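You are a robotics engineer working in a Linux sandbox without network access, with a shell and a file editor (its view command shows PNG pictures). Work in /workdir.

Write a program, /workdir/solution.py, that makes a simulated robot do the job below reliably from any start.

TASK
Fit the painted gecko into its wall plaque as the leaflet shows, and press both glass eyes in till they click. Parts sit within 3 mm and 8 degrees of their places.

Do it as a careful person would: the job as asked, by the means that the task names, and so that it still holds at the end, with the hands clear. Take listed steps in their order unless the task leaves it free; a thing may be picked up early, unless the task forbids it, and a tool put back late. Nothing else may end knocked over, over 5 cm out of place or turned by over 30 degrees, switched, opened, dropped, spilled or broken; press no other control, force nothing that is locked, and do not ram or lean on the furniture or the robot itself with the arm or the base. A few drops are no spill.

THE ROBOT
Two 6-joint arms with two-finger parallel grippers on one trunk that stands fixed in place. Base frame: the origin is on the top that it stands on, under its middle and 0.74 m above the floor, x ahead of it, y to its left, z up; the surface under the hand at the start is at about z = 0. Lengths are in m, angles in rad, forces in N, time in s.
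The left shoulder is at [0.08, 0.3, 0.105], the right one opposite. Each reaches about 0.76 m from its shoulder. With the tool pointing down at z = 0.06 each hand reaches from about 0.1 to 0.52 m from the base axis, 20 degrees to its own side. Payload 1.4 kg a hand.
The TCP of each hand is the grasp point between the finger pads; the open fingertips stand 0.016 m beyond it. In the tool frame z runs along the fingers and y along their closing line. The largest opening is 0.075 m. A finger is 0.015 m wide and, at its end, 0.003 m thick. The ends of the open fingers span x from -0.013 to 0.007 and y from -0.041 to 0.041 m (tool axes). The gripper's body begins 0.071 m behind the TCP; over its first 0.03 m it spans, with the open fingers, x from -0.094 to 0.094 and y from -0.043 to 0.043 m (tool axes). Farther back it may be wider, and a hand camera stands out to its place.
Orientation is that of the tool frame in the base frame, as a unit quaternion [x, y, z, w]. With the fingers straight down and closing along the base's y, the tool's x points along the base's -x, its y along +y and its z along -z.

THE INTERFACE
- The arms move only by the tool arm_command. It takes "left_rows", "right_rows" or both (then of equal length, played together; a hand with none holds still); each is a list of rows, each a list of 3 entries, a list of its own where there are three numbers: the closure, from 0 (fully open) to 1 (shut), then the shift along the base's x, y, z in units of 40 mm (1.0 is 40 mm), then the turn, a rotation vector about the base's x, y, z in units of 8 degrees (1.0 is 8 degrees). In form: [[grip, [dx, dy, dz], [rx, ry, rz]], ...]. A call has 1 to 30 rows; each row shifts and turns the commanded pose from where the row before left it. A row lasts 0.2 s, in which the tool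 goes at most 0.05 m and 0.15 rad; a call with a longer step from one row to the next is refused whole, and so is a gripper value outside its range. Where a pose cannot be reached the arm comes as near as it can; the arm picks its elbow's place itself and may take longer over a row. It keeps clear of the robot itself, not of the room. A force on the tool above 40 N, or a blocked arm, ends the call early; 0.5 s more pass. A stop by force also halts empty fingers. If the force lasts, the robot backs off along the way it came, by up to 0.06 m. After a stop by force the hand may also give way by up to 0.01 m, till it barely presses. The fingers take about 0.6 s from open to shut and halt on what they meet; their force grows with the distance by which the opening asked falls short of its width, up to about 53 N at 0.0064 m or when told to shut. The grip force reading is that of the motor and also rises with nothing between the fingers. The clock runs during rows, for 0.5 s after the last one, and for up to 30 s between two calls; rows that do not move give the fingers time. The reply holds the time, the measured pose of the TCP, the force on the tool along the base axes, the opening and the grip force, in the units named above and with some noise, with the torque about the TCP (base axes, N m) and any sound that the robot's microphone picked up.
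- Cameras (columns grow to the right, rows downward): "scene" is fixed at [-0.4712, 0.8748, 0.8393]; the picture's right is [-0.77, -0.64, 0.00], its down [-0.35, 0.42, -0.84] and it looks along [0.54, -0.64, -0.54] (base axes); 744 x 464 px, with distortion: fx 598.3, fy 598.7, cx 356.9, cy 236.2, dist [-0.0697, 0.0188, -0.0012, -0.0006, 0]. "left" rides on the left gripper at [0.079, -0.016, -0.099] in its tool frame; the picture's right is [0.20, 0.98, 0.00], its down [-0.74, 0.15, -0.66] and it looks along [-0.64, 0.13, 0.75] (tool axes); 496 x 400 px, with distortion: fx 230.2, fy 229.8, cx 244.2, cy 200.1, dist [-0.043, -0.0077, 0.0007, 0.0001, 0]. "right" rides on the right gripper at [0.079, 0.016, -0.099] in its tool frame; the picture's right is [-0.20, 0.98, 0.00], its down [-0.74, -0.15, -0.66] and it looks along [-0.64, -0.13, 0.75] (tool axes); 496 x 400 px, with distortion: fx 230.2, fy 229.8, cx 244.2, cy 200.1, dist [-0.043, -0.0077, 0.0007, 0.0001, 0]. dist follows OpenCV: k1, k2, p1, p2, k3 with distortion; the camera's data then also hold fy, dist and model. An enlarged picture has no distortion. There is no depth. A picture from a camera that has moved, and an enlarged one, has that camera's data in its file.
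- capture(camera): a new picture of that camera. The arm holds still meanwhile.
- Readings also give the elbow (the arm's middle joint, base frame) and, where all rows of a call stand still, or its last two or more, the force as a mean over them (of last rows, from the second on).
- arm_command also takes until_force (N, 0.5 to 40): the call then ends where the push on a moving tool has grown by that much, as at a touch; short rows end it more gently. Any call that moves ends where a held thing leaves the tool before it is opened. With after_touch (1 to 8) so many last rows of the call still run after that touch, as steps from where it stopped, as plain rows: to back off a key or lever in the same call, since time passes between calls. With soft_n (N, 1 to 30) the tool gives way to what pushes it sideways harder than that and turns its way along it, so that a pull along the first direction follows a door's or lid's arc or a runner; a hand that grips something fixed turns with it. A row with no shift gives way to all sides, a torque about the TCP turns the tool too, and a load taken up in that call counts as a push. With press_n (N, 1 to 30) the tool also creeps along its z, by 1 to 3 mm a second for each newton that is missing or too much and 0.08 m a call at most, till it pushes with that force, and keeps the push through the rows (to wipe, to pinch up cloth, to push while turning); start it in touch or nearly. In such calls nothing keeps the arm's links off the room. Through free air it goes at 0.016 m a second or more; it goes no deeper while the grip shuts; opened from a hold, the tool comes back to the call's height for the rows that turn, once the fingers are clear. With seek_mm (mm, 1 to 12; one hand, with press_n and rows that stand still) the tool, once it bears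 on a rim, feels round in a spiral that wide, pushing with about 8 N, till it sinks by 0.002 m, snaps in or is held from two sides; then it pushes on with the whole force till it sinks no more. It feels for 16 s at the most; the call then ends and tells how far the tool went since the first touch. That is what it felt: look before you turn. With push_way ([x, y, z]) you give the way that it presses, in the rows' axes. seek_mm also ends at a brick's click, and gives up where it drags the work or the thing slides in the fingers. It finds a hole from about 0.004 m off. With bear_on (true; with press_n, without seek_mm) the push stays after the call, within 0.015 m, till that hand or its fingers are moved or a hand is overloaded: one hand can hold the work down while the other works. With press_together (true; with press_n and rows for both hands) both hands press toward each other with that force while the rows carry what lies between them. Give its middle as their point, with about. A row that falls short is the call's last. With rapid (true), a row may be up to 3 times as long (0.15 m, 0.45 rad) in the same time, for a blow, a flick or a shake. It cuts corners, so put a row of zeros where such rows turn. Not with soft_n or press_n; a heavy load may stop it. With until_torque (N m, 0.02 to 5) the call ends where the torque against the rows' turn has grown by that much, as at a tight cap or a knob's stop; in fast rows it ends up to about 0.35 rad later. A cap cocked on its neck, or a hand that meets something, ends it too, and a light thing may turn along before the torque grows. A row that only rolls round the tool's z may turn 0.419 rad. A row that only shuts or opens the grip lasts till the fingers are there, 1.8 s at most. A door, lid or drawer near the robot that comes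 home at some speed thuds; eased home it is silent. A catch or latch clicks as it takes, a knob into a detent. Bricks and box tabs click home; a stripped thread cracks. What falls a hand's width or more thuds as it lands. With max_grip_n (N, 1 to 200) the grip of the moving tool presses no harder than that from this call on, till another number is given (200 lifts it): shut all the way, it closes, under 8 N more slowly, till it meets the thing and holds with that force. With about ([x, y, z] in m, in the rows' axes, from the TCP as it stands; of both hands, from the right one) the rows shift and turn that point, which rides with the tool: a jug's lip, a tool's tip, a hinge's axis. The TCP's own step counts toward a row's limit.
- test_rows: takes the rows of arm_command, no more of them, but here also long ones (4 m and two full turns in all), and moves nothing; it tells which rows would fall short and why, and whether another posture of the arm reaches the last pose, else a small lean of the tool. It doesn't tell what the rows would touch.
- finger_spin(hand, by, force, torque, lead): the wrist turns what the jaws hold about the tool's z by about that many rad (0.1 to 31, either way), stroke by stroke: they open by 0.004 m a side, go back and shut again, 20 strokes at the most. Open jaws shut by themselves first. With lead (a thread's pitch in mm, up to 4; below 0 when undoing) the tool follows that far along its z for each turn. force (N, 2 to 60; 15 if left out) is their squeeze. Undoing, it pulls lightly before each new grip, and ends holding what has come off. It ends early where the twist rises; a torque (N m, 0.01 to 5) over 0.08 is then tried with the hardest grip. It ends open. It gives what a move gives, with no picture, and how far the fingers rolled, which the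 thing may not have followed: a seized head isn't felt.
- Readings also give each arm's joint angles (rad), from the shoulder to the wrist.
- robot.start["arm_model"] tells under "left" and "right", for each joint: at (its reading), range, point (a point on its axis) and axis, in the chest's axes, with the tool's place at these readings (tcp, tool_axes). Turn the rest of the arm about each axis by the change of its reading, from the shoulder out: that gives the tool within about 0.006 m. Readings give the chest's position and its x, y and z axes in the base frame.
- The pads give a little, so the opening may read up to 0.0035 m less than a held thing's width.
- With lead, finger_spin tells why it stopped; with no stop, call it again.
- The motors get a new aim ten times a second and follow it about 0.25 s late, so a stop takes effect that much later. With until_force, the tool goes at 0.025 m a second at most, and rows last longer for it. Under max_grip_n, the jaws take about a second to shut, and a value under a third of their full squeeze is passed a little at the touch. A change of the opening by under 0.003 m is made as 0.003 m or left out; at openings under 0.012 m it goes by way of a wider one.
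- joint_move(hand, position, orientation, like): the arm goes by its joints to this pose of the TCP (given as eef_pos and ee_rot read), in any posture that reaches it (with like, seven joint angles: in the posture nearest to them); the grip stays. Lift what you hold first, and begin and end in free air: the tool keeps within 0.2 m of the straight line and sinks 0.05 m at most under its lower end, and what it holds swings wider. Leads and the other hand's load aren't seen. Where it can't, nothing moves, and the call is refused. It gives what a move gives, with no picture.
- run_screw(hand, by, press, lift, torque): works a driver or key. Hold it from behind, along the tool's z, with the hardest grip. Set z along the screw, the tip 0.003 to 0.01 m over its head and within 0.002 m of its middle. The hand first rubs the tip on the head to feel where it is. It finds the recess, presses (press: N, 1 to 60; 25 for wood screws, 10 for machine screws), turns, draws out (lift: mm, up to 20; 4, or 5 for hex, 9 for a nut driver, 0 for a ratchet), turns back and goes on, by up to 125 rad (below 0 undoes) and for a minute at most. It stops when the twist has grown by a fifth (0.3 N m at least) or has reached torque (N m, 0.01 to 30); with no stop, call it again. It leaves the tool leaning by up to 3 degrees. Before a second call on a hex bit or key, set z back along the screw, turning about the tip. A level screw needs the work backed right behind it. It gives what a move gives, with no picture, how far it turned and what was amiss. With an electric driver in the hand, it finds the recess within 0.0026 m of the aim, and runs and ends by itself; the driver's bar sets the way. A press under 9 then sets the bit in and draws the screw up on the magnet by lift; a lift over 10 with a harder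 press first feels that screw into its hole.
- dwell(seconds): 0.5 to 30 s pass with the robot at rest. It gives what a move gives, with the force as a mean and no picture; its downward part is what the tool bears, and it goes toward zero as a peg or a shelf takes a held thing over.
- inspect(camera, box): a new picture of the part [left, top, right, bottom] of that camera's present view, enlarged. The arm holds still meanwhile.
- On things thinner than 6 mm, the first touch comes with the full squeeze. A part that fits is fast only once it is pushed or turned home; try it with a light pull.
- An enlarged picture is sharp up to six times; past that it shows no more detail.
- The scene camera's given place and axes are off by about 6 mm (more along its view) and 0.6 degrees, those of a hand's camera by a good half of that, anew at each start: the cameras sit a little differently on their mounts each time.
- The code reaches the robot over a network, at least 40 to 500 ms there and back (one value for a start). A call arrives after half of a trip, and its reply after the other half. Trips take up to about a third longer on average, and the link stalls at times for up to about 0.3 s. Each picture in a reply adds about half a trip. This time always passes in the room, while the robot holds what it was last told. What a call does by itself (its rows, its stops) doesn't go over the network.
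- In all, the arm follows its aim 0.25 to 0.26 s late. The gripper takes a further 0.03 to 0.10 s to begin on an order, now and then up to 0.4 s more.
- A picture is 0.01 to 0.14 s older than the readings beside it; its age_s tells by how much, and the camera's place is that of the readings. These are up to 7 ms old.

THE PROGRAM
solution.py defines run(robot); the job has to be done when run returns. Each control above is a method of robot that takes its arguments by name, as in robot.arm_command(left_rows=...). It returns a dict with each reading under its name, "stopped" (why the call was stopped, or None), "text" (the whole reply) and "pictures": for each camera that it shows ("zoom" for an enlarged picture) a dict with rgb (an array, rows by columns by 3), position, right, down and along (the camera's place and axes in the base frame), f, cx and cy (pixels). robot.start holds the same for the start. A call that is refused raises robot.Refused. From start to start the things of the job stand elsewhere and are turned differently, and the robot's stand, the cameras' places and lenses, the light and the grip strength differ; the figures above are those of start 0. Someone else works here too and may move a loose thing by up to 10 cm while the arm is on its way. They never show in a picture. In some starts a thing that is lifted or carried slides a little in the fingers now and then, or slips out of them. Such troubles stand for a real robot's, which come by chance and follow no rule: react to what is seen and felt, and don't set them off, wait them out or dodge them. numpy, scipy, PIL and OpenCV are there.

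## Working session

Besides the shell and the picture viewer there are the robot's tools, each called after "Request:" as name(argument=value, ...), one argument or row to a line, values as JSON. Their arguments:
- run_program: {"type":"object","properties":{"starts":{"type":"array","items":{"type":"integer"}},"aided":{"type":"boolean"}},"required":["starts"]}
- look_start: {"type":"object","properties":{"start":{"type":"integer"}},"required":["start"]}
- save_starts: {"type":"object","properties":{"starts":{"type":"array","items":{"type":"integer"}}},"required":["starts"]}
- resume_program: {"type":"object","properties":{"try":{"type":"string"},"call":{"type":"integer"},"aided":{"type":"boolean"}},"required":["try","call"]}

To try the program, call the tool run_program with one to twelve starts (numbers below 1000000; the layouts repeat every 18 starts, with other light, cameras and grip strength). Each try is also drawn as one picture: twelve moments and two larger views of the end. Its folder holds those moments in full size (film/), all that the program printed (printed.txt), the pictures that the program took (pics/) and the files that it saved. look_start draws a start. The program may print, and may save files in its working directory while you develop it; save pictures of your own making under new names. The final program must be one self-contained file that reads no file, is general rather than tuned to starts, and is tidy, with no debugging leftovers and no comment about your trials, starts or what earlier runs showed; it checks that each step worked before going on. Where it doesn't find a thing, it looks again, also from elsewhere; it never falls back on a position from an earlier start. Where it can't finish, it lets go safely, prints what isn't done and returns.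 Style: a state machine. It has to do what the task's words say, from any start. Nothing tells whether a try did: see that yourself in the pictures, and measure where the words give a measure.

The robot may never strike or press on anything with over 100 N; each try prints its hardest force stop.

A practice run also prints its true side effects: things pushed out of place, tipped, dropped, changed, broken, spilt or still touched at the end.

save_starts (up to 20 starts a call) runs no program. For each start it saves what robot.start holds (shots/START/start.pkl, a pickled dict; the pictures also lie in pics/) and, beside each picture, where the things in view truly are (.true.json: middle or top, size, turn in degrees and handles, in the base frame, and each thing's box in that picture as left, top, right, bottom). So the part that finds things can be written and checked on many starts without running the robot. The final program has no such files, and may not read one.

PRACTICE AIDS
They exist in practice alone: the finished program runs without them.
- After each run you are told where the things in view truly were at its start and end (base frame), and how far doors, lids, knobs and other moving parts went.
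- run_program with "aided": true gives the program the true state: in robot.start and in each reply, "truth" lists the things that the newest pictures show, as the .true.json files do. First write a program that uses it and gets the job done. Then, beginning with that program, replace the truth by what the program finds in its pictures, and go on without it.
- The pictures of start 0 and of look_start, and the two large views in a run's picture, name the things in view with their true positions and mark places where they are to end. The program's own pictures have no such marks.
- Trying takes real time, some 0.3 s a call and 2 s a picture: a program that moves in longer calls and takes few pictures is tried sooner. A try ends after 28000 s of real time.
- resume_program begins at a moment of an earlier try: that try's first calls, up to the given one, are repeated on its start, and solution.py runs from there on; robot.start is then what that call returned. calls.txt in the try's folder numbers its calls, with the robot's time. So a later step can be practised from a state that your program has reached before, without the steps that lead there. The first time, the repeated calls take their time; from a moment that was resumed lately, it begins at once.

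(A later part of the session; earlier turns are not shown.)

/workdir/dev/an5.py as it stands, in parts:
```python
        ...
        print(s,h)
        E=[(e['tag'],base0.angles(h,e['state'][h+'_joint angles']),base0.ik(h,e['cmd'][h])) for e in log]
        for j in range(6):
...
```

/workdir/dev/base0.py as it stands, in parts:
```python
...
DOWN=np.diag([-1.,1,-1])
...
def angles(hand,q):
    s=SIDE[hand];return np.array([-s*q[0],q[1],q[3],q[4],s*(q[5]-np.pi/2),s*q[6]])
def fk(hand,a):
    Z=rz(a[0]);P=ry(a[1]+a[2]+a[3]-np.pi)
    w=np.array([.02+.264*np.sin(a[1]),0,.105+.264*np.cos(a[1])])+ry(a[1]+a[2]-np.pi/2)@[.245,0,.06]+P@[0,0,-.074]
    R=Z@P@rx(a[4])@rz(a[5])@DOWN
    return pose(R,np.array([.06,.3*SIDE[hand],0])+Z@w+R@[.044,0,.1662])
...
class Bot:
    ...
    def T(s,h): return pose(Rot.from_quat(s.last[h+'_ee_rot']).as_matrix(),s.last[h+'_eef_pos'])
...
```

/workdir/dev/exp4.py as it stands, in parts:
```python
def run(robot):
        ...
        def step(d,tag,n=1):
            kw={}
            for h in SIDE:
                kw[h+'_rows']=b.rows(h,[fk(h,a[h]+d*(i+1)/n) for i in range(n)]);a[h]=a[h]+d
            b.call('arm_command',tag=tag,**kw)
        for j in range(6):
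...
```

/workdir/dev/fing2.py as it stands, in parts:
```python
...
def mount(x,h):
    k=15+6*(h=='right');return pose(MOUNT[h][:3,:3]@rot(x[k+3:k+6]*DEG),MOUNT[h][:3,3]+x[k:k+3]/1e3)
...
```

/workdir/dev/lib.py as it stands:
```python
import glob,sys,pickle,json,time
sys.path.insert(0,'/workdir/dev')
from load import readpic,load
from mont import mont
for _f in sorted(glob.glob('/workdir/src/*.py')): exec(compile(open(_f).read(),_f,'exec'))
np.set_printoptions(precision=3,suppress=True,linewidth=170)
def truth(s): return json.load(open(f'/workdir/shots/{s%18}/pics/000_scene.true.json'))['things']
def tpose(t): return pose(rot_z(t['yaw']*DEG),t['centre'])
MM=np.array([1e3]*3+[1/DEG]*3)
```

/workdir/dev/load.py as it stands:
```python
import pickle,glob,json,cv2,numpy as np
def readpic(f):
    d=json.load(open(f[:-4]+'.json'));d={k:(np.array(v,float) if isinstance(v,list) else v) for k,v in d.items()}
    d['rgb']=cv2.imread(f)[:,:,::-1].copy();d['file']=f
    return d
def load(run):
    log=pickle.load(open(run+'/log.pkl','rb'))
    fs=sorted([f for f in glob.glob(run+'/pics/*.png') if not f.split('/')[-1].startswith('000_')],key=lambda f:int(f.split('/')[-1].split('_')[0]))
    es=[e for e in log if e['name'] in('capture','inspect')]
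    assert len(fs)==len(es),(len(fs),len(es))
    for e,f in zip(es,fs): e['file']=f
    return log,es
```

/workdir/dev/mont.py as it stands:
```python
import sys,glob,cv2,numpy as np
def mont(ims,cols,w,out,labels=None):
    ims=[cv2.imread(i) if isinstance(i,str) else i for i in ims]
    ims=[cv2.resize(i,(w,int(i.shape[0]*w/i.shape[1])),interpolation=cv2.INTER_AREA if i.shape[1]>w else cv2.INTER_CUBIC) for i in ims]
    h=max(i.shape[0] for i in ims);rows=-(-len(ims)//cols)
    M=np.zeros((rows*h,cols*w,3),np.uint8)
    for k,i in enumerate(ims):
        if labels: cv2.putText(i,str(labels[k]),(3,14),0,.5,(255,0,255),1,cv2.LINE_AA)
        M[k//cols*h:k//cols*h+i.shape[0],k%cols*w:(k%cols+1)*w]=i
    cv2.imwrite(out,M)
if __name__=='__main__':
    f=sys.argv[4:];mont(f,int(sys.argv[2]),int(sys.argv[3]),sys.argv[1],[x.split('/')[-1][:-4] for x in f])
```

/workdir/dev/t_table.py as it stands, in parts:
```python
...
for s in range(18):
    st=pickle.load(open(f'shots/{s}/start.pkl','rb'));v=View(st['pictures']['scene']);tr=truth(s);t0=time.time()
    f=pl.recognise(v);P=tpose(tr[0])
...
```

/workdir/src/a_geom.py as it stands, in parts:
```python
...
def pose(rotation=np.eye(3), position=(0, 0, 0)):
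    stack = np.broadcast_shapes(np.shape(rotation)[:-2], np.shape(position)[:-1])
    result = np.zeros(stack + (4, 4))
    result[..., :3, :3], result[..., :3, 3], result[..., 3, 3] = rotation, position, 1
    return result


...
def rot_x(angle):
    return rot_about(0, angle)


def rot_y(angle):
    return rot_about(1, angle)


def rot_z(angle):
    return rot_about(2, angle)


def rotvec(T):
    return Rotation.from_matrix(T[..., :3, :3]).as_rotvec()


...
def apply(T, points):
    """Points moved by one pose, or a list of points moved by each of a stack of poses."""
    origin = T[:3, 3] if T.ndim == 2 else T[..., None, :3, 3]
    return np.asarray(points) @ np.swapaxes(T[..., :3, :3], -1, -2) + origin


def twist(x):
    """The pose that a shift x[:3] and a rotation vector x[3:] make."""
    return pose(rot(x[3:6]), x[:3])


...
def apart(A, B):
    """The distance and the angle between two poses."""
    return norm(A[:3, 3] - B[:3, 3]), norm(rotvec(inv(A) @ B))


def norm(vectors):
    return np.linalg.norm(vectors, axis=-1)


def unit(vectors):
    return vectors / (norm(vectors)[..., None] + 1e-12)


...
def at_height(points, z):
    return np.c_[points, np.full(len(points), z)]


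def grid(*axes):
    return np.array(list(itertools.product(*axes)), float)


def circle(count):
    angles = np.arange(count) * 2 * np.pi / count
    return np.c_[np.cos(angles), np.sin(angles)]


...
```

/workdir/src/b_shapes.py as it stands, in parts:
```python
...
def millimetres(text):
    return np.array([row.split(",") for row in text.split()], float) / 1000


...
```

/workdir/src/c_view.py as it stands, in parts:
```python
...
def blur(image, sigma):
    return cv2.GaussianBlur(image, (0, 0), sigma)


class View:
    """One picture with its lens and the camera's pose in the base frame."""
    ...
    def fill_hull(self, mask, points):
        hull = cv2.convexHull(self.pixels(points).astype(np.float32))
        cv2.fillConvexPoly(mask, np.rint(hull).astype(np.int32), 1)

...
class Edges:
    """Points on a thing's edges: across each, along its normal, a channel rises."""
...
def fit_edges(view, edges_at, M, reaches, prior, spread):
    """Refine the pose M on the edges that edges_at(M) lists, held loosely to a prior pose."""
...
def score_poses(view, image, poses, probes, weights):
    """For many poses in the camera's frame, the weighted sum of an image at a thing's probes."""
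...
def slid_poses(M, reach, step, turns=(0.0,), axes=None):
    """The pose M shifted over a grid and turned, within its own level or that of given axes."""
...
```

View /workdir/v/f.png

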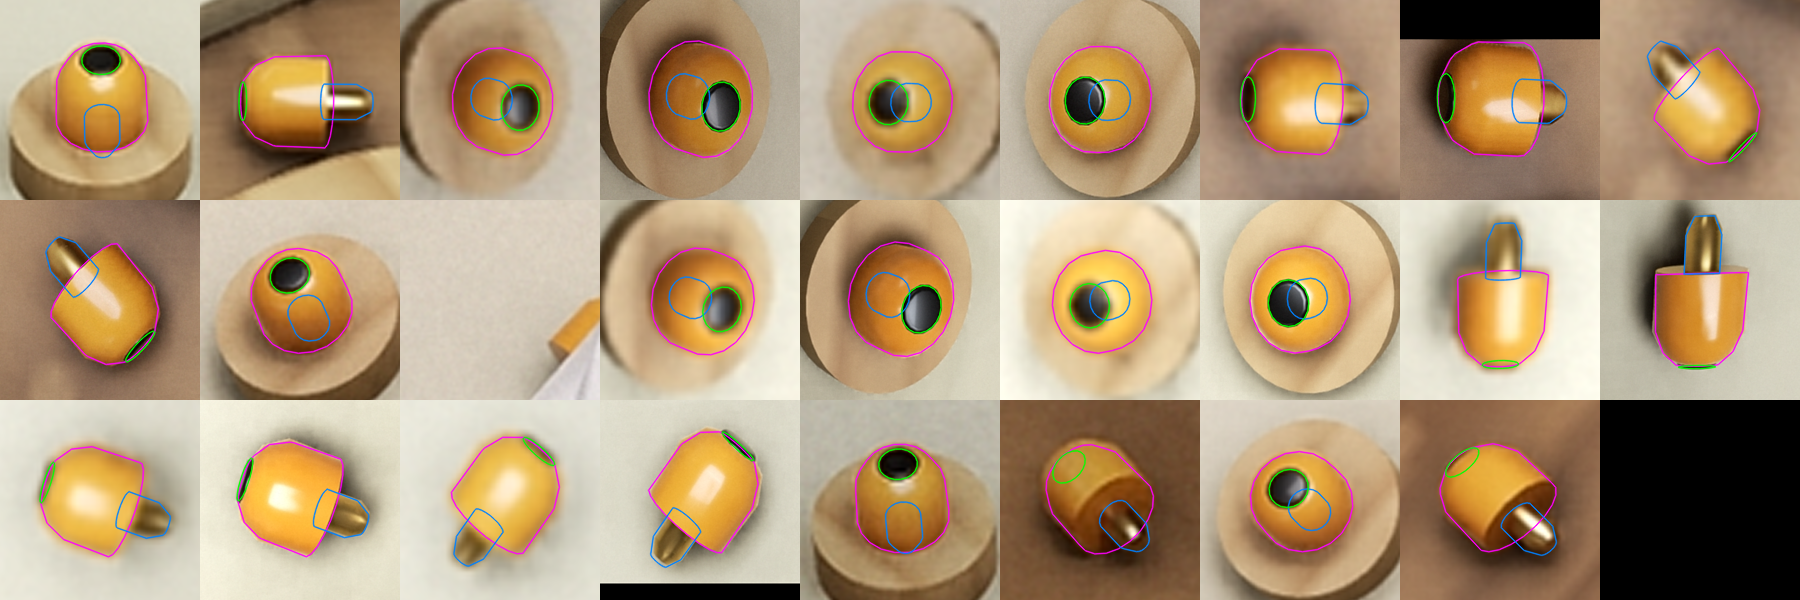

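```bash
cd /workdir; cat > src/g_hand.py <<'E'


# --------------------------------------------------------------------------------------
# A hand: its arm's geometry, its camera and its moves
# --------------------------------------------------------------------------------------

# The joints: base yaw, shoulder, elbow, wrist pitch, wrist yaw, roll
JOINT_LOW = np.array([-2.4, -1.53, 0.04, -1.535, -1.53, -2.059])
JOINT_HIGH = np.array([2.4, 2.05, 3.05, 1.535, 1.53, 2.059])
SHOULDER = (0.02, 0.105)  # out from the base's axis, and up
UPPER_ARM, FOREARM, CRANK, WRIST = 0.264, np.hypot(0.245, 0.06), np.arctan2(0.06, 0.245), 0.074
WRIST_TO_TCP = np.array([0.044, 0, 0.1662])
MOUNTS = {"left": twist([0.079, -0.0165, -0.0995, -0.5994, -0.4884, 1.304]),
          "right": twist([0.079, 0.0164, -0.0994, -0.5146, -0.6327, 1.6905])}
WIDEST = 0.075

# A finger's cross-sections from tip to root, in the tool's frame with y from its pad
FINGER = millimetres("""
    7,0,16 7,2.8,16 -6.6,2.8,14.8 -6.6,0,14.8
    7,0,-10.7 7,7.6,-10.7 -23,4,-10.7 -23,0,-10.7
    7,0,-58 7,28,-58 -55,24,-58 -55,0,-58""").reshape(3, 4, 3)
FINGERTIP = np.array([0, 0, 0.0154])
HOUSING = np.r_[grid(np.linspace(-0.094, 0.01, 6), np.linspace(-0.043, 0.043, 5), (-0.073, -0.1)),
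                grid((0.066, 0.092), (-0.03, 0, 0.03), (-0.087, -0.112)),
                at_height(0.055 * circle(12) - (0.044, 0), -0.14),
                at_height(0.06 * circle(12) - (0.044, 0), -0.2)]


def fingers_at(points, opening):
    """A finger's points for both fingers at an opening."""
    return [(points + (0, opening / 2, 0)) * (1, side, 1) for side in (1, -1)]


def finger_points(opening):
    tip, knee, root = FINGER
    sections = [tip + share * (knee - tip) for share in (0, 0.15, 0.3, 0.6)]
    sections += [knee + share * (root - knee) for share in (0, 0.3, 0.6, 1)]
    return np.vstack(fingers_at(np.vstack(sections + [(tip + tip[::-1]) / 2]), opening))


class Link:
    """The robot, with its latest readings."""

    def __init__(self, robot):
        self.robot, self.readings = robot, robot.start

    def act(self, control, **arguments):
        self.readings = getattr(self.robot, control)(**arguments)
        return self.readings

    def picture(self, camera, box=None):
        if box is None:
            return View(self.robot.capture(camera=camera)["pictures"][camera])
        return View(self.robot.inspect(camera=camera, box=box)["pictures"]["zoom"])

    def close_up(self, camera, lens, points, margin):
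        """An enlarged picture round points in the camera's frame, or None if they are outside."""
        pixels = lens.pixels(points)
        if not (points[:, 2] > 0.02).all() or not ((pixels > 0) & (pixels < lens.size)).all(1).any():
            return None
        low, high = pixels.min(0), pixels.max(0)
        span = high - low + 2 * margin * lens.focal[0] / points[:, 2].mean()
        half = lens.size / 2 * np.clip((span / lens.size).max(), 1 / 6, 0.9)
        middle = np.clip((low + high) / 2, half, lens.size - half)
        return self.picture(camera, [int(value) for value in np.r_[middle - half, middle + half]])


class Hand:
    """Poses here are true ones: the readings with the errors found in the joints taken out."""

    def __init__(self, link, name):
        self.link, self.name = link, name
        self.side = 1 if name == "left" else -1
        self.base = np.array([0.06, 0.3 * self.side, 0])
        self.lens = View(link.readings["pictures"][name])
        self.mount = MOUNTS[name]
        self.errors = np.zeros(12)  # of the six joints, then a shift and turn of the tool
        self.aim = self.reading()
        self.opening = WIDEST

    # Geometry

    def chain(self, joints):
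        """The shoulder, elbow and wrist, and the tool's pose, for joint angles."""
        yaw, shoulder, elbow, pitch, wrist_yaw, roll = np.moveaxis(joints, -1, 0)
        swivel, pitch = rot_z(yaw), shoulder + elbow + pitch - np.pi
        points = [self.base + swivel @ (SHOULDER[0], 0, SHOULDER[1])]
        for length, angle in ((UPPER_ARM, shoulder), (FOREARM, shoulder + elbow - CRANK), (-WRIST, pitch)):
            points.append(points[-1] + swivel @ rot_y(angle) @ (length * UP))
        axes = swivel @ rot_y(pitch) @ rot_x(wrist_yaw) @ rot_z(roll) @ DOWN
        return points, pose(axes, points[-1] + axes @ WRIST_TO_TCP)

    def solve(self, T):
        """The joint angles for tool poses; NaN where they are out of reach."""
        x, y, z = np.moveaxis(apply(T, -WRIST_TO_TCP[None])[..., 0, :] - self.base, -1, 0)
        yaw = np.arctan2(y, x)
        axes = rot_z(-yaw) @ T[..., :3, :3] @ DOWN
        pitch = np.arctan2(axes[..., 0, 2], axes[..., 2, 2])
        out = np.hypot(x, y) - SHOULDER[0] + WRIST * np.sin(pitch)
        up = z - SHOULDER[1] + WRIST * np.cos(pitch)
        cosine = (out ** 2 + up ** 2 - UPPER_ARM ** 2 - FOREARM ** 2) / (2 * UPPER_ARM * FOREARM)
        bend = np.arccos(np.where(abs(cosine) <= 1, cosine, np.nan))
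        shoulder = np.arctan2(out, up) - np.arctan2(FOREARM * np.sin(bend), UPPER_ARM + FOREARM * cosine)
        return np.stack([yaw, shoulder, bend + CRANK, pitch + np.pi - shoulder - bend - CRANK,
                         -np.arcsin(np.clip(axes[..., 1, 2], -1, 1)),
                         np.arctan2(axes[..., 1, 0], axes[..., 1, 1])], -1)

    def true_pose(self, joints, errors=None):
        errors = self.errors if errors is None else errors
        return self.chain(joints + errors[:6])[1] @ twist(errors[6:])

    def joints_for(self, T):
        return self.solve(T @ inv(twist(self.errors[6:]))) - self.errors[:6]

    def leeway(self, T):
        """How far the joints stay from their limits and from a stretched arm at poses."""
        joints = self.joints_for(T)
        room = np.minimum(joints - JOINT_LOW, JOINT_HIGH - joints).min(-1)
        return np.nan_to_num(np.minimum(room, (joints[..., 2] - CRANK - 0.2) / 2), nan=-1)

    # Readings

    def read(self, name):
        return self.link.readings[f"{self.name}_{name}"]

    def reading(self):
        """The tool's pose as the motors tell it."""
        q, side = self.read("joint angles"), self.side
        joints = np.array([-side * q[0], q[1], q[3], q[4], side * (q[5] - np.pi / 2), side * q[6]])
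        return pose(self.chain(joints)[1][:3, :3], self.read("eef_pos"))

    def joints(self):
        return self.solve(self.reading())

    def tool(self):
        return self.true_pose(self.joints())

    def width(self):
        return self.read("width")

    # The camera

    def look(self, points=None, margin=0.02):
        """A picture with the gripper masked; enlarged round points in the base frame, if given."""
        camera = self.tool() @ self.mount
        view = None
        if points is not None:
            view = self.link.close_up(self.name, self.lens, apply(inv(camera), points), margin)
        view = view or self.link.picture(self.name)
        view.pose, view.hand, view.joints = camera, self, self.joints()
        tool = inv(self.mount)
        for finger in fingers_at(FINGER, self.width()):
            for piece in (finger[:2], finger[1:]):
                view.fill_hull(view.hidden, apply(tool, piece.reshape(-1, 3)))
        view.fill_hull(view.hidden, apply(tool, grid((-0.09, 0.012), (-0.062, 0.062), (-0.06, -0.11))))
        size = 2 * int(0.006 * view.focal[0] + 0.5) + 1
        view.hidden = cv2.dilate(view.hidden, np.ones((size, size), np.uint8))
        return view

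    def find_mount(self):
        """Measure where the camera sits from the outlines of the open fingers."""
        outline = millimetres("-19,0,-6 -6.6,0,14.8 7,0,16 7,2.8,16 6.8,7.6,-10.7 6.7,12,-21")
        inward = np.array([(0, 1, 0), (0, 1, 0), (0, 0, -1), (0, -1, 0), (0, -1, 0)])
        shares = np.linspace(0.1, 0.9, 10)[:, None, None]
        points = np.vstack(fingers_at((outline[:-1] + shares * np.diff(outline, axis=0)).reshape(-1, 3), WIDEST))
        tangents, normals = (np.vstack(fingers_at(np.tile(vectors, (10, 1)), 0))
                             for vectors in (unit(np.diff(outline, axis=0)), inward))
        guess = inv(MOUNTS[self.name])
        view = self.link.close_up(self.name, self.lens, apply(guess, points), 0.012)
        dark = -np.clip(blur(view.rgb.max(2), 0.6), 50, 170)
        edges = Edges(points, tangents, normals, dark, 20, 1.0)
        poses = slid_poses(guess, 0.012, 0.001, axes=np.eye(3))
        probes = np.r_[points + 0.001 * normals, points - 0.003 * normals]
        start = poses[score_poses(view, blur(dark, 3), poses, probes, np.repeat([1, -1], len(points))).argmax()]
        fit = fit_edges(view, lambda M: [edges], start, (0.004, 0.003, 0.002, 0.001, 0.001), guess,
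                        (0.005,) * 3 + (0.002,) * 3)
        if fit.share > 0.6:
            self.mount = inv(fit.M)
        return fit.share > 0.6

    # Moves

    def send(self, aims, **options):
        """Command poses as the motors read them, one a row. False if the arm was held up."""
        closure = float(np.clip(1 - self.opening / WIDEST, 0, 1))
        for first in range(0, len(aims), 30):
            rows = []
            for aim in aims[first:first + 30]:
                rows.append([closure, ((aim - self.aim)[:3, 3] / 0.04).tolist(),
                             (rotvec(aim @ inv(self.aim)) / (8 * DEG)).tolist()])
                self.aim = aim
            reply = self.link.act("arm_command", **{f"{self.name}_rows": rows}, **options)
            if reply["stopped"] or "out of reach" in reply["text"]:
                note("held up", self.name, reply["stopped"], [k for k in reply if "reach" in k])  # DEV
                self.aim = self.reading()
                return False
        return True

    def line(self, aim, step):
        """The rows of a straight move from the present aim."""
        distance, angle = apart(self.aim, aim)
        shares = np.linspace(0, 1, int(max(distance / step, angle / min(8 * step, 0.12))) + 2)[1:]
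        turn, shift = rotvec(aim @ inv(self.aim)), (aim - self.aim)[:3, 3]
        return [pose(rot(share * turn) @ self.aim[:3, :3], self.aim[:3, 3] + share * shift) for share in shares]

    def aim_for(self, T):
        return self.chain(self.joints_for(T))[1]

    def move(self, T, step=0.012, **options):
        """Go straight to a pose."""
        aim = self.aim_for(T)
        return np.isfinite(aim).all() and self.send(self.line(aim, step) + [aim], **options)

    def nudge(self, shift, turn=(0, 0, 0), step=0.012, **options):
        """Shift and turn the aim from where it is."""
        aim = pose(rot(turn) @ self.aim[:3, :3], self.aim[:3, 3] + shift)
        return self.send(self.line(aim, step) + [aim], **options)

    def settle(self, T, tolerance=0.001, tries=5):
        """Work off the joints' lag at a pose; give the distance that is left."""
        for attempt in range(tries + 1):
            tool = self.tool()
            error = T[:3, 3] - tool[:3, 3]
            lag = norm((self.aim - self.reading())[:3, 3])
            if norm(error) < tolerance or attempt == tries or lag > 0.009:
                return norm(error)
            self.nudge(0.8 * error, 0.5 * rotvec(T @ inv(tool)))

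    def sweep(self, corners):
        """Move the joints evenly through a list of joint angles, resting at each."""
        aims = []
        for start, end in itertools.pairwise([self.solve(self.aim)] + list(corners)):
            path = self.chain(np.linspace(start, end, 400))[1]
            moved = norm(np.diff(path[:, :3, 3], axis=0)) / 0.035
            turned = norm(rotvec(path[1:] @ inv(path[:-1]))) / 0.135
            rows = np.cumsum(np.maximum(moved, turned))
            marks = np.linspace(0, rows[-1], int(rows[-1]) + 2)[1:-1]
            aims += list(path[np.searchsorted(rows, marks)]) + [path[-1]] * 2
        return self.send(aims)

    def open_to(self, opening, **options):
        self.opening = min(opening, WIDEST)
        self.send([self.aim] * 2, **options)
E
cat > dev/t_mount.py <<'E'
from lib import *
def note(*a): print(*a)
class R:
    def __init__(s,st,f): s.start=st;s.f=f
    def inspect(s,camera,box): return {'pictures':{'zoom':s.f(camera)}}
out={'left':[],'right':[]}
for s in range(18):
    st=pickle.load(open(f'shots/{s}/start.pkl','rb'));L=Link(R(st,lambda c:st['pictures'][c]))
    for n in out:
        h=Hand(L,n);ok=h.find_mount();d=np.r_[(h.mount-MOUNTS[n])[:3,3],rotvec(h.mount@inv(MOUNTS[n]))]*MM;out[n].append(d)
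        print(s,n,ok,np.round(d,1),end=' | ')
    print()
for n in out: print(np.mean(out[n],0),np.std(out[n],0))
st=pickle.load(open(f'shots/13/start.pkl','rb'));L=Link(R(st,lambda c:readpic('runs/006_start13/pics/%s_zoom.png'%{'left':'026','right':'037'}[c])))
for n in out:
    h=Hand(L,n);print(h.find_mount(),np.r_[(h.mount-MOUNTS[n])[:3,3],rotvec(h.mount@inv(MOUNTS[n]))]*MM)
    import base0
    a=np.array([.3,.4,1.3,1.2,.3,.5]);print(abs(h.chain(a)[1]-base0.fk(n,a)).max(),h.solve(h.chain(a)[1]),h.solve(h.chain(np.array([a,a]))[1]).shape)
E
python3 dev/t_mount.py
```

```text
0 left True [-1.1  3.2  1.9 -0.2  0.   0.2] | 0 right True [ 4.6 -1.2 -4.3  0.1  0.  -0.1] | 
1 left True [ 1.3  3.3  4.9 -0.   0.   0. ] | 1 right True [ 4.9  2.1 -1.1  0.2 -0.  -0.1] | 
2 left True [ 1.3  0.5  0.5 -0.2  0.   0.2] | 2 right True [ 4.   1.4 -5.6  0.2 -0.  -0.1] | 
3 left True [ 2.7 -2.6  2.4 -0.2  0.   0.2] | 3 right True [-6.7 -4.4  7.6 -0.   0.   0.1] | 
4 left True [ 2.4  0.7  2.7 -0.1  0.   0.1] | 4 right True [ 3.3  1.   2.  -0.   0.   0. ] | 
5 left True [-0.3 -1.7  7.4 -0.3 -0.   0.2] | 5 right True [ 4.6  2.5  0.5 -0.  -0.   0. ] | 
6 left True [ 4.7  4.7  2.8 -0.   0.   0. ] | 6 right True [ 0.6  0.4  3.7  0.2  0.  -0.2] | 
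7 left True [ 2.5 -2.3  1.8 -0.2  0.   0.1] | 7 right True [ 0.9 -3.2  1.   0.   0.   0. ] | 
8 left True [ 5.9 -1.  -5.6 -0.2 -0.   0.1] | 8 right True [ 0.3 -1.7  6.   0.1  0.  -0.1] | 
9 left True [ 0.7  3.7  1.4 -0.2  0.   0.2] | 9 right True [-2.5 -2.1  1.7  0.1 -0.  -0.1] | 
10 left True [ 1.3  0.7  0.2 -0.   0.   0.1] | 10 right True [ 5.6  1.7  2.6  0.   0.1 -0. ] | 
11 left True [-2.1 -2.2 -0.4 -0.   0.1  0. ] | 11 right True [ 0.4  1.7  2.1  0.1  0.  -0.1] | 
12 left True [-0.2 -1.7  2.5 -0.1  0.   0.1] | 12 right True [-3.1 -1.6  4.2  0.2  0.  -0.2] | 
13 left True [ 3.4  2.5 -2.8 -0.1  0.   0.1] | 13 right True [-2.3  2.1  2.6  0.1  0.  -0.1] | 
14 left True [-0.8 -1.2  1.5 -0.   0.   0. ] | 14 right True [-3.2 -0.4  3.1  0.2  0.  -0.2] | 
15 left True [ 0.2  2.   4.5 -0.3  0.   0.3] | 15 right True [ 0.2  0.3  0.4 -0.   0.   0. ] | 
16 left True [ 0.8 -1.7  2.3 -0.2  0.   0.1] | 16 right True [-0.5  1.4 -2.   0.   0.  -0. ] | 
17 left True [ 2.7  2.2  1.5 -0.2  0.   0.1] | 17 right True [ 2.1 -0.4  2.7 -0.   0.   0.1] | 
[ 1.406  0.515  1.633 -0.156  0.023  0.115] [1.997 2.321 2.759 0.092 0.019 0.078]
[ 0.74  -0.017  1.512  0.067  0.014 -0.053] [3.325 1.94  3.19  0.081 0.021 0.085]
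True [ 3.771  2.108 -4.073 -0.129  0.114  0.07 ]
5.551115123125783e-17 [0.3 0.4 1.3 1.2 0.3 0.5] (2, 6)
True [-2.2006  1.9043  2.3147  0.0717  0.091  -0.1585]
5.551115123125783e-17 [0.3 0.4 1.3 1.2 0.3 0.5] (2, 6)
```

```bash
cd /workdir; ls -la . src dev runs; cat src/a_geom.py
```

```text
.:
total 48
drwxr-xr-x  9 agent agent 4096 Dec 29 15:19 .
drwxr-xr-x 22 root  root  4096 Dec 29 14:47 ..
drwxr-xr-x  2 agent agent 4096 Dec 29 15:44 dev
drwxr-xr-x  2 agent agent 4096 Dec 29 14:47 pics
drwxr-xr-x 11 agent agent 4096 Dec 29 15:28 runs
drwxr-xr-x 20 agent agent 4096 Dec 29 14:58 shots
-rw-r--r--  1 agent agent 4549 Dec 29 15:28 solution.py
drwxr-xr-x  2 agent agent 4096 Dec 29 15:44 src
drwxr-xr-x  3 agent agent 4096 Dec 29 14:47 start0
drwxr-xr-x  2 agent agent 4096 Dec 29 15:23 v

dev:
total 80100
drwxr-xr-x 2 agent agent     4096 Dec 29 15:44 .
drwxr-xr-x 9 agent agent     4096 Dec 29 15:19 ..
-rw-r--r-- 1 agent agent 55884207 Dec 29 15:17 G.pkl
-rw-r--r-- 1 agent agent   165458 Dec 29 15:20 an1.pkl
-rw-r--r-- 1 agent agent     1587 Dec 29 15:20 an1.py
-rw-r--r-- 1 agent agent     1547 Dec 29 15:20 an2.py
-rw-r--r-- 1 agent agent      534 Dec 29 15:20 an3.py
-rw-r--r-- 1 agent agent     1406 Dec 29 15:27 an4.py
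-rw-r--r-- 1 agent agent      747 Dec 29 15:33 an5.py
-rw-r--r-- 1 agent agent    92979 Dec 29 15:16 ba.pkl
-rw-r--r-- 1 agent agent     3769 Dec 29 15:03 base0.py
-rw-r--r-- 1 agent agent      855 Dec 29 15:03 exp1.py
-rw-r--r-- 1 agent agent     2757 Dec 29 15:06 exp2.py
-rw-r--r-- 1 agent agent      921 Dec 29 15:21 exp3.py
-rw-r--r-- 1 agent agent      780 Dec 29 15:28 exp4.py
-rw-r--r-- 1 agent agent     1262 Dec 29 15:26 fing1.py
-rw-r--r-- 1 agent agent     2598 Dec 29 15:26 fing2.py
-rw-r--r-- 1 agent agent     1782 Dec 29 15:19 gen_model.py
-rw-r--r-- 1 agent agent     3724 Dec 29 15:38 grasps.py
-rw-r--r-- 1 agent agent     1238 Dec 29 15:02 kin0.py
-rw-r--r-- 1 agent agent      459 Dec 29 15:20 lib.py
-rw-r--r-- 1 agent agent      614 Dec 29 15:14 load.py
-rw-r--r-- 1 agent agent     1555 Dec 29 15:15 mk1.py
-rw-r--r-- 1 agent agent     3651 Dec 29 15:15 mk2.py
-rw-r--r-- 1 agent agent     1404 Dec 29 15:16 mk3.py
-rw-r--r-- 1 agent agent     1153 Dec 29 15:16 mk4.py
-rw-r--r-- 1 agent agent     2741 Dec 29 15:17 mk5.py
-rw-r--r-- 1 agent agent     3200 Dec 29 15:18 mk6.py
-rw-r--r-- 1 agent agent    11554 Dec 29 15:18 model.pkl
-rw-r--r-- 1 agent agent      713 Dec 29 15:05 mont.py
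-rw-r--r-- 1 agent agent 25641830 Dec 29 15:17 recess.pkl
-rw-r--r-- 1 agent agent     1598 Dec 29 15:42 t_eye.py
-rw-r--r-- 1 agent agent      999 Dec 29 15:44 t_mount.py
-rw-r--r-- 1 agent agent     1656 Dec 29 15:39 t_parts.py
-rw-r--r-- 1 agent agent     1110 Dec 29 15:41 t_table.py
-rw-r--r-- 1 agent agent    92284 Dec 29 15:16 views.pkl

runs:
total 44
drwxr-xr-x 11 agent agent 4096 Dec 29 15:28 .
drwxr-xr-x  9 agent agent 4096 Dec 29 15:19 ..
drwxr-xr-x  3 agent agent 4096 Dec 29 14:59 002_start1
drwxr-xr-x  4 agent agent 4096 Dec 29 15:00 003_start8
drwxr-xr-x  4 agent agent 4096 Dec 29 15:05 004_start13
drwxr-xr-x  4 agent agent 4096 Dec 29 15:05 004_start2
drwxr-xr-x  4 agent agent 4096 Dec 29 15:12 005_start12
drwxr-xr-x  4 agent agent 4096 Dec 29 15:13 005_start4
drwxr-xr-x  4 agent agent 4096 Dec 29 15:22 006_start13
drwxr-xr-x  4 agent agent 4096 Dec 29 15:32 007_start1
drwxr-xr-x  4 agent agent 4096 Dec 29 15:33 007_start6

src:
total 76
drwxr-xr-x 2 agent agent  4096 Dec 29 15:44 .
drwxr-xr-x 9 agent agent  4096 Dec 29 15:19 ..
-rw-r--r-- 1 agent agent  4048 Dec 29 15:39 a_geom.py
-rw-r--r-- 1 agent agent  9747 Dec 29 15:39 b_shapes.py
-rw-r--r-- 1 agent agent  9447 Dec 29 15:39 c_view.py
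-rw-r--r-- 1 agent agent  8294 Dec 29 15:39 d_parts.py
-rw-r--r-- 1 agent agent  6140 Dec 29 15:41 e_table.py
-rw-r--r-- 1 agent agent  4643 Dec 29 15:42 f_eyes.py
-rw-r--r-- 1 agent agent 11935 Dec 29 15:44 g_hand.py
"""Fit the painted gecko into its wall plaque and press both glass eyes in."""

import itertools

import cv2
import numpy as np
from scipy import ndimage
from scipy.optimize import least_squares
from scipy.spatial import KDTree
from scipy.spatial.transform import Rotation


# --------------------------------------------------------------------------------------
# Poses are 4 x 4 matrices, or stacks of them
# --------------------------------------------------------------------------------------

UP = np.array([0.0, 0.0, 1.0])
DOWN = np.diag([-1.0, 1.0, -1.0])  # the tool's axes with the fingers straight down
DEG = np.pi / 180


def pose(rotation=np.eye(3), position=(0, 0, 0)):
    stack = np.broadcast_shapes(np.shape(rotation)[:-2], np.shape(position)[:-1])
    result = np.zeros(stack + (4, 4))
    result[..., :3, :3], result[..., :3, 3], result[..., 3, 3] = rotation, position, 1
    return result


def rot(vector):
    return cv2.Rodrigues(np.asarray(vector, float))[0]


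def rot_about(axis, angle):
    i, j = (axis + 1) % 3, (axis + 2) % 3
    result = np.zeros(np.shape(angle) + (3, 3))
    result[..., axis, axis] = 1
    result[..., i, i] = result[..., j, j] = np.cos(angle)
    result[..., j, i], result[..., i, j] = np.sin(angle), -np.sin(angle)
    return result


def rot_x(angle):
    return rot_about(0, angle)


def rot_y(angle):
    return rot_about(1, angle)


def rot_z(angle):
    return rot_about(2, angle)


def rotvec(T):
    return Rotation.from_matrix(T[..., :3, :3]).as_rotvec()


def inv(T):
    back = np.swapaxes(T[..., :3, :3], -1, -2)
    return pose(back, -(back @ T[..., :3, 3:])[..., 0])


def apply(T, points):
    """Points moved by one pose, or a list of points moved by each of a stack of poses."""
    origin = T[:3, 3] if T.ndim == 2 else T[..., None, :3, 3]
    return np.asarray(points) @ np.swapaxes(T[..., :3, :3], -1, -2) + origin


def twist(x):
    """The pose that a shift x[:3] and a rotation vector x[3:] make."""
    return pose(rot(x[3:6]), x[:3])


def untwist(T):
    return np.r_[T[:3, 3], rotvec(T)]


def shifted(T, shift):
    return pose(T[..., :3, :3], T[..., :3, 3] + shift)


def raised(T, height):
    return shifted(T, height * UP)


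def flat_pose(x, y, z, yaw):
    return pose(rot_z(yaw), (x, y, z))


def yaw_of(T):
    return np.arctan2(T[..., 1, 0] - T[..., 0, 1], T[..., 0, 0] + T[..., 1, 1])


def tilt_of(T):
    return np.arccos(np.clip(T[..., 2, 2], -1, 1))


def apart(A, B):
    """The distance and the angle between two poses."""
    return norm(A[:3, 3] - B[:3, 3]), norm(rotvec(inv(A) @ B))


def norm(vectors):
    return np.linalg.norm(vectors, axis=-1)


def unit(vectors):
    return vectors / (norm(vectors)[..., None] + 1e-12)


def swing(start, end):
    """The smallest rotation that turns one unit vector onto another."""
    axis = np.cross(start, end)
    return rot(unit(axis) * np.arctan2(norm(axis), np.dot(start, end)))


def at_height(points, z):
    return np.c_[points, np.full(len(points), z)]


def grid(*axes):
    return np.array(list(itertools.product(*axes)), float)


def circle(count):
    angles = np.arange(count) * 2 * np.pi / count
    return np.c_[np.cos(angles), np.sin(angles)]


def rectangle(length, width):
    return np.array([[1, 1], [-1, 1], [-1, -1], [1, -1]]) * (length / 2, width / 2)


def along_outline(polygon, spacing):
    """Evenly spread points on a counter-clockwise polygon, and their outward normals."""
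    sides = np.roll(polygon, -1, 0) - polygon
    ends = np.cumsum(norm(sides))
    stations = np.arange(spacing / 2, ends[-1], spacing)
    side = np.searchsorted(ends, stations)
    tangents = unit(sides[side])
    points = polygon[side] + sides[side] - tangents * (ends[side] - stations)[:, None]
    return points, np.c_[tangents[:, 1], -tangents[:, 0]]


def depth_inside(polygon, points):
    """How far points lie inside a polygon; below zero outside."""
    contour = polygon.astype(np.float32)
    return np.array([cv2.pointPolygonTest(contour, (float(x), float(y)), True) for x, y in points])
```

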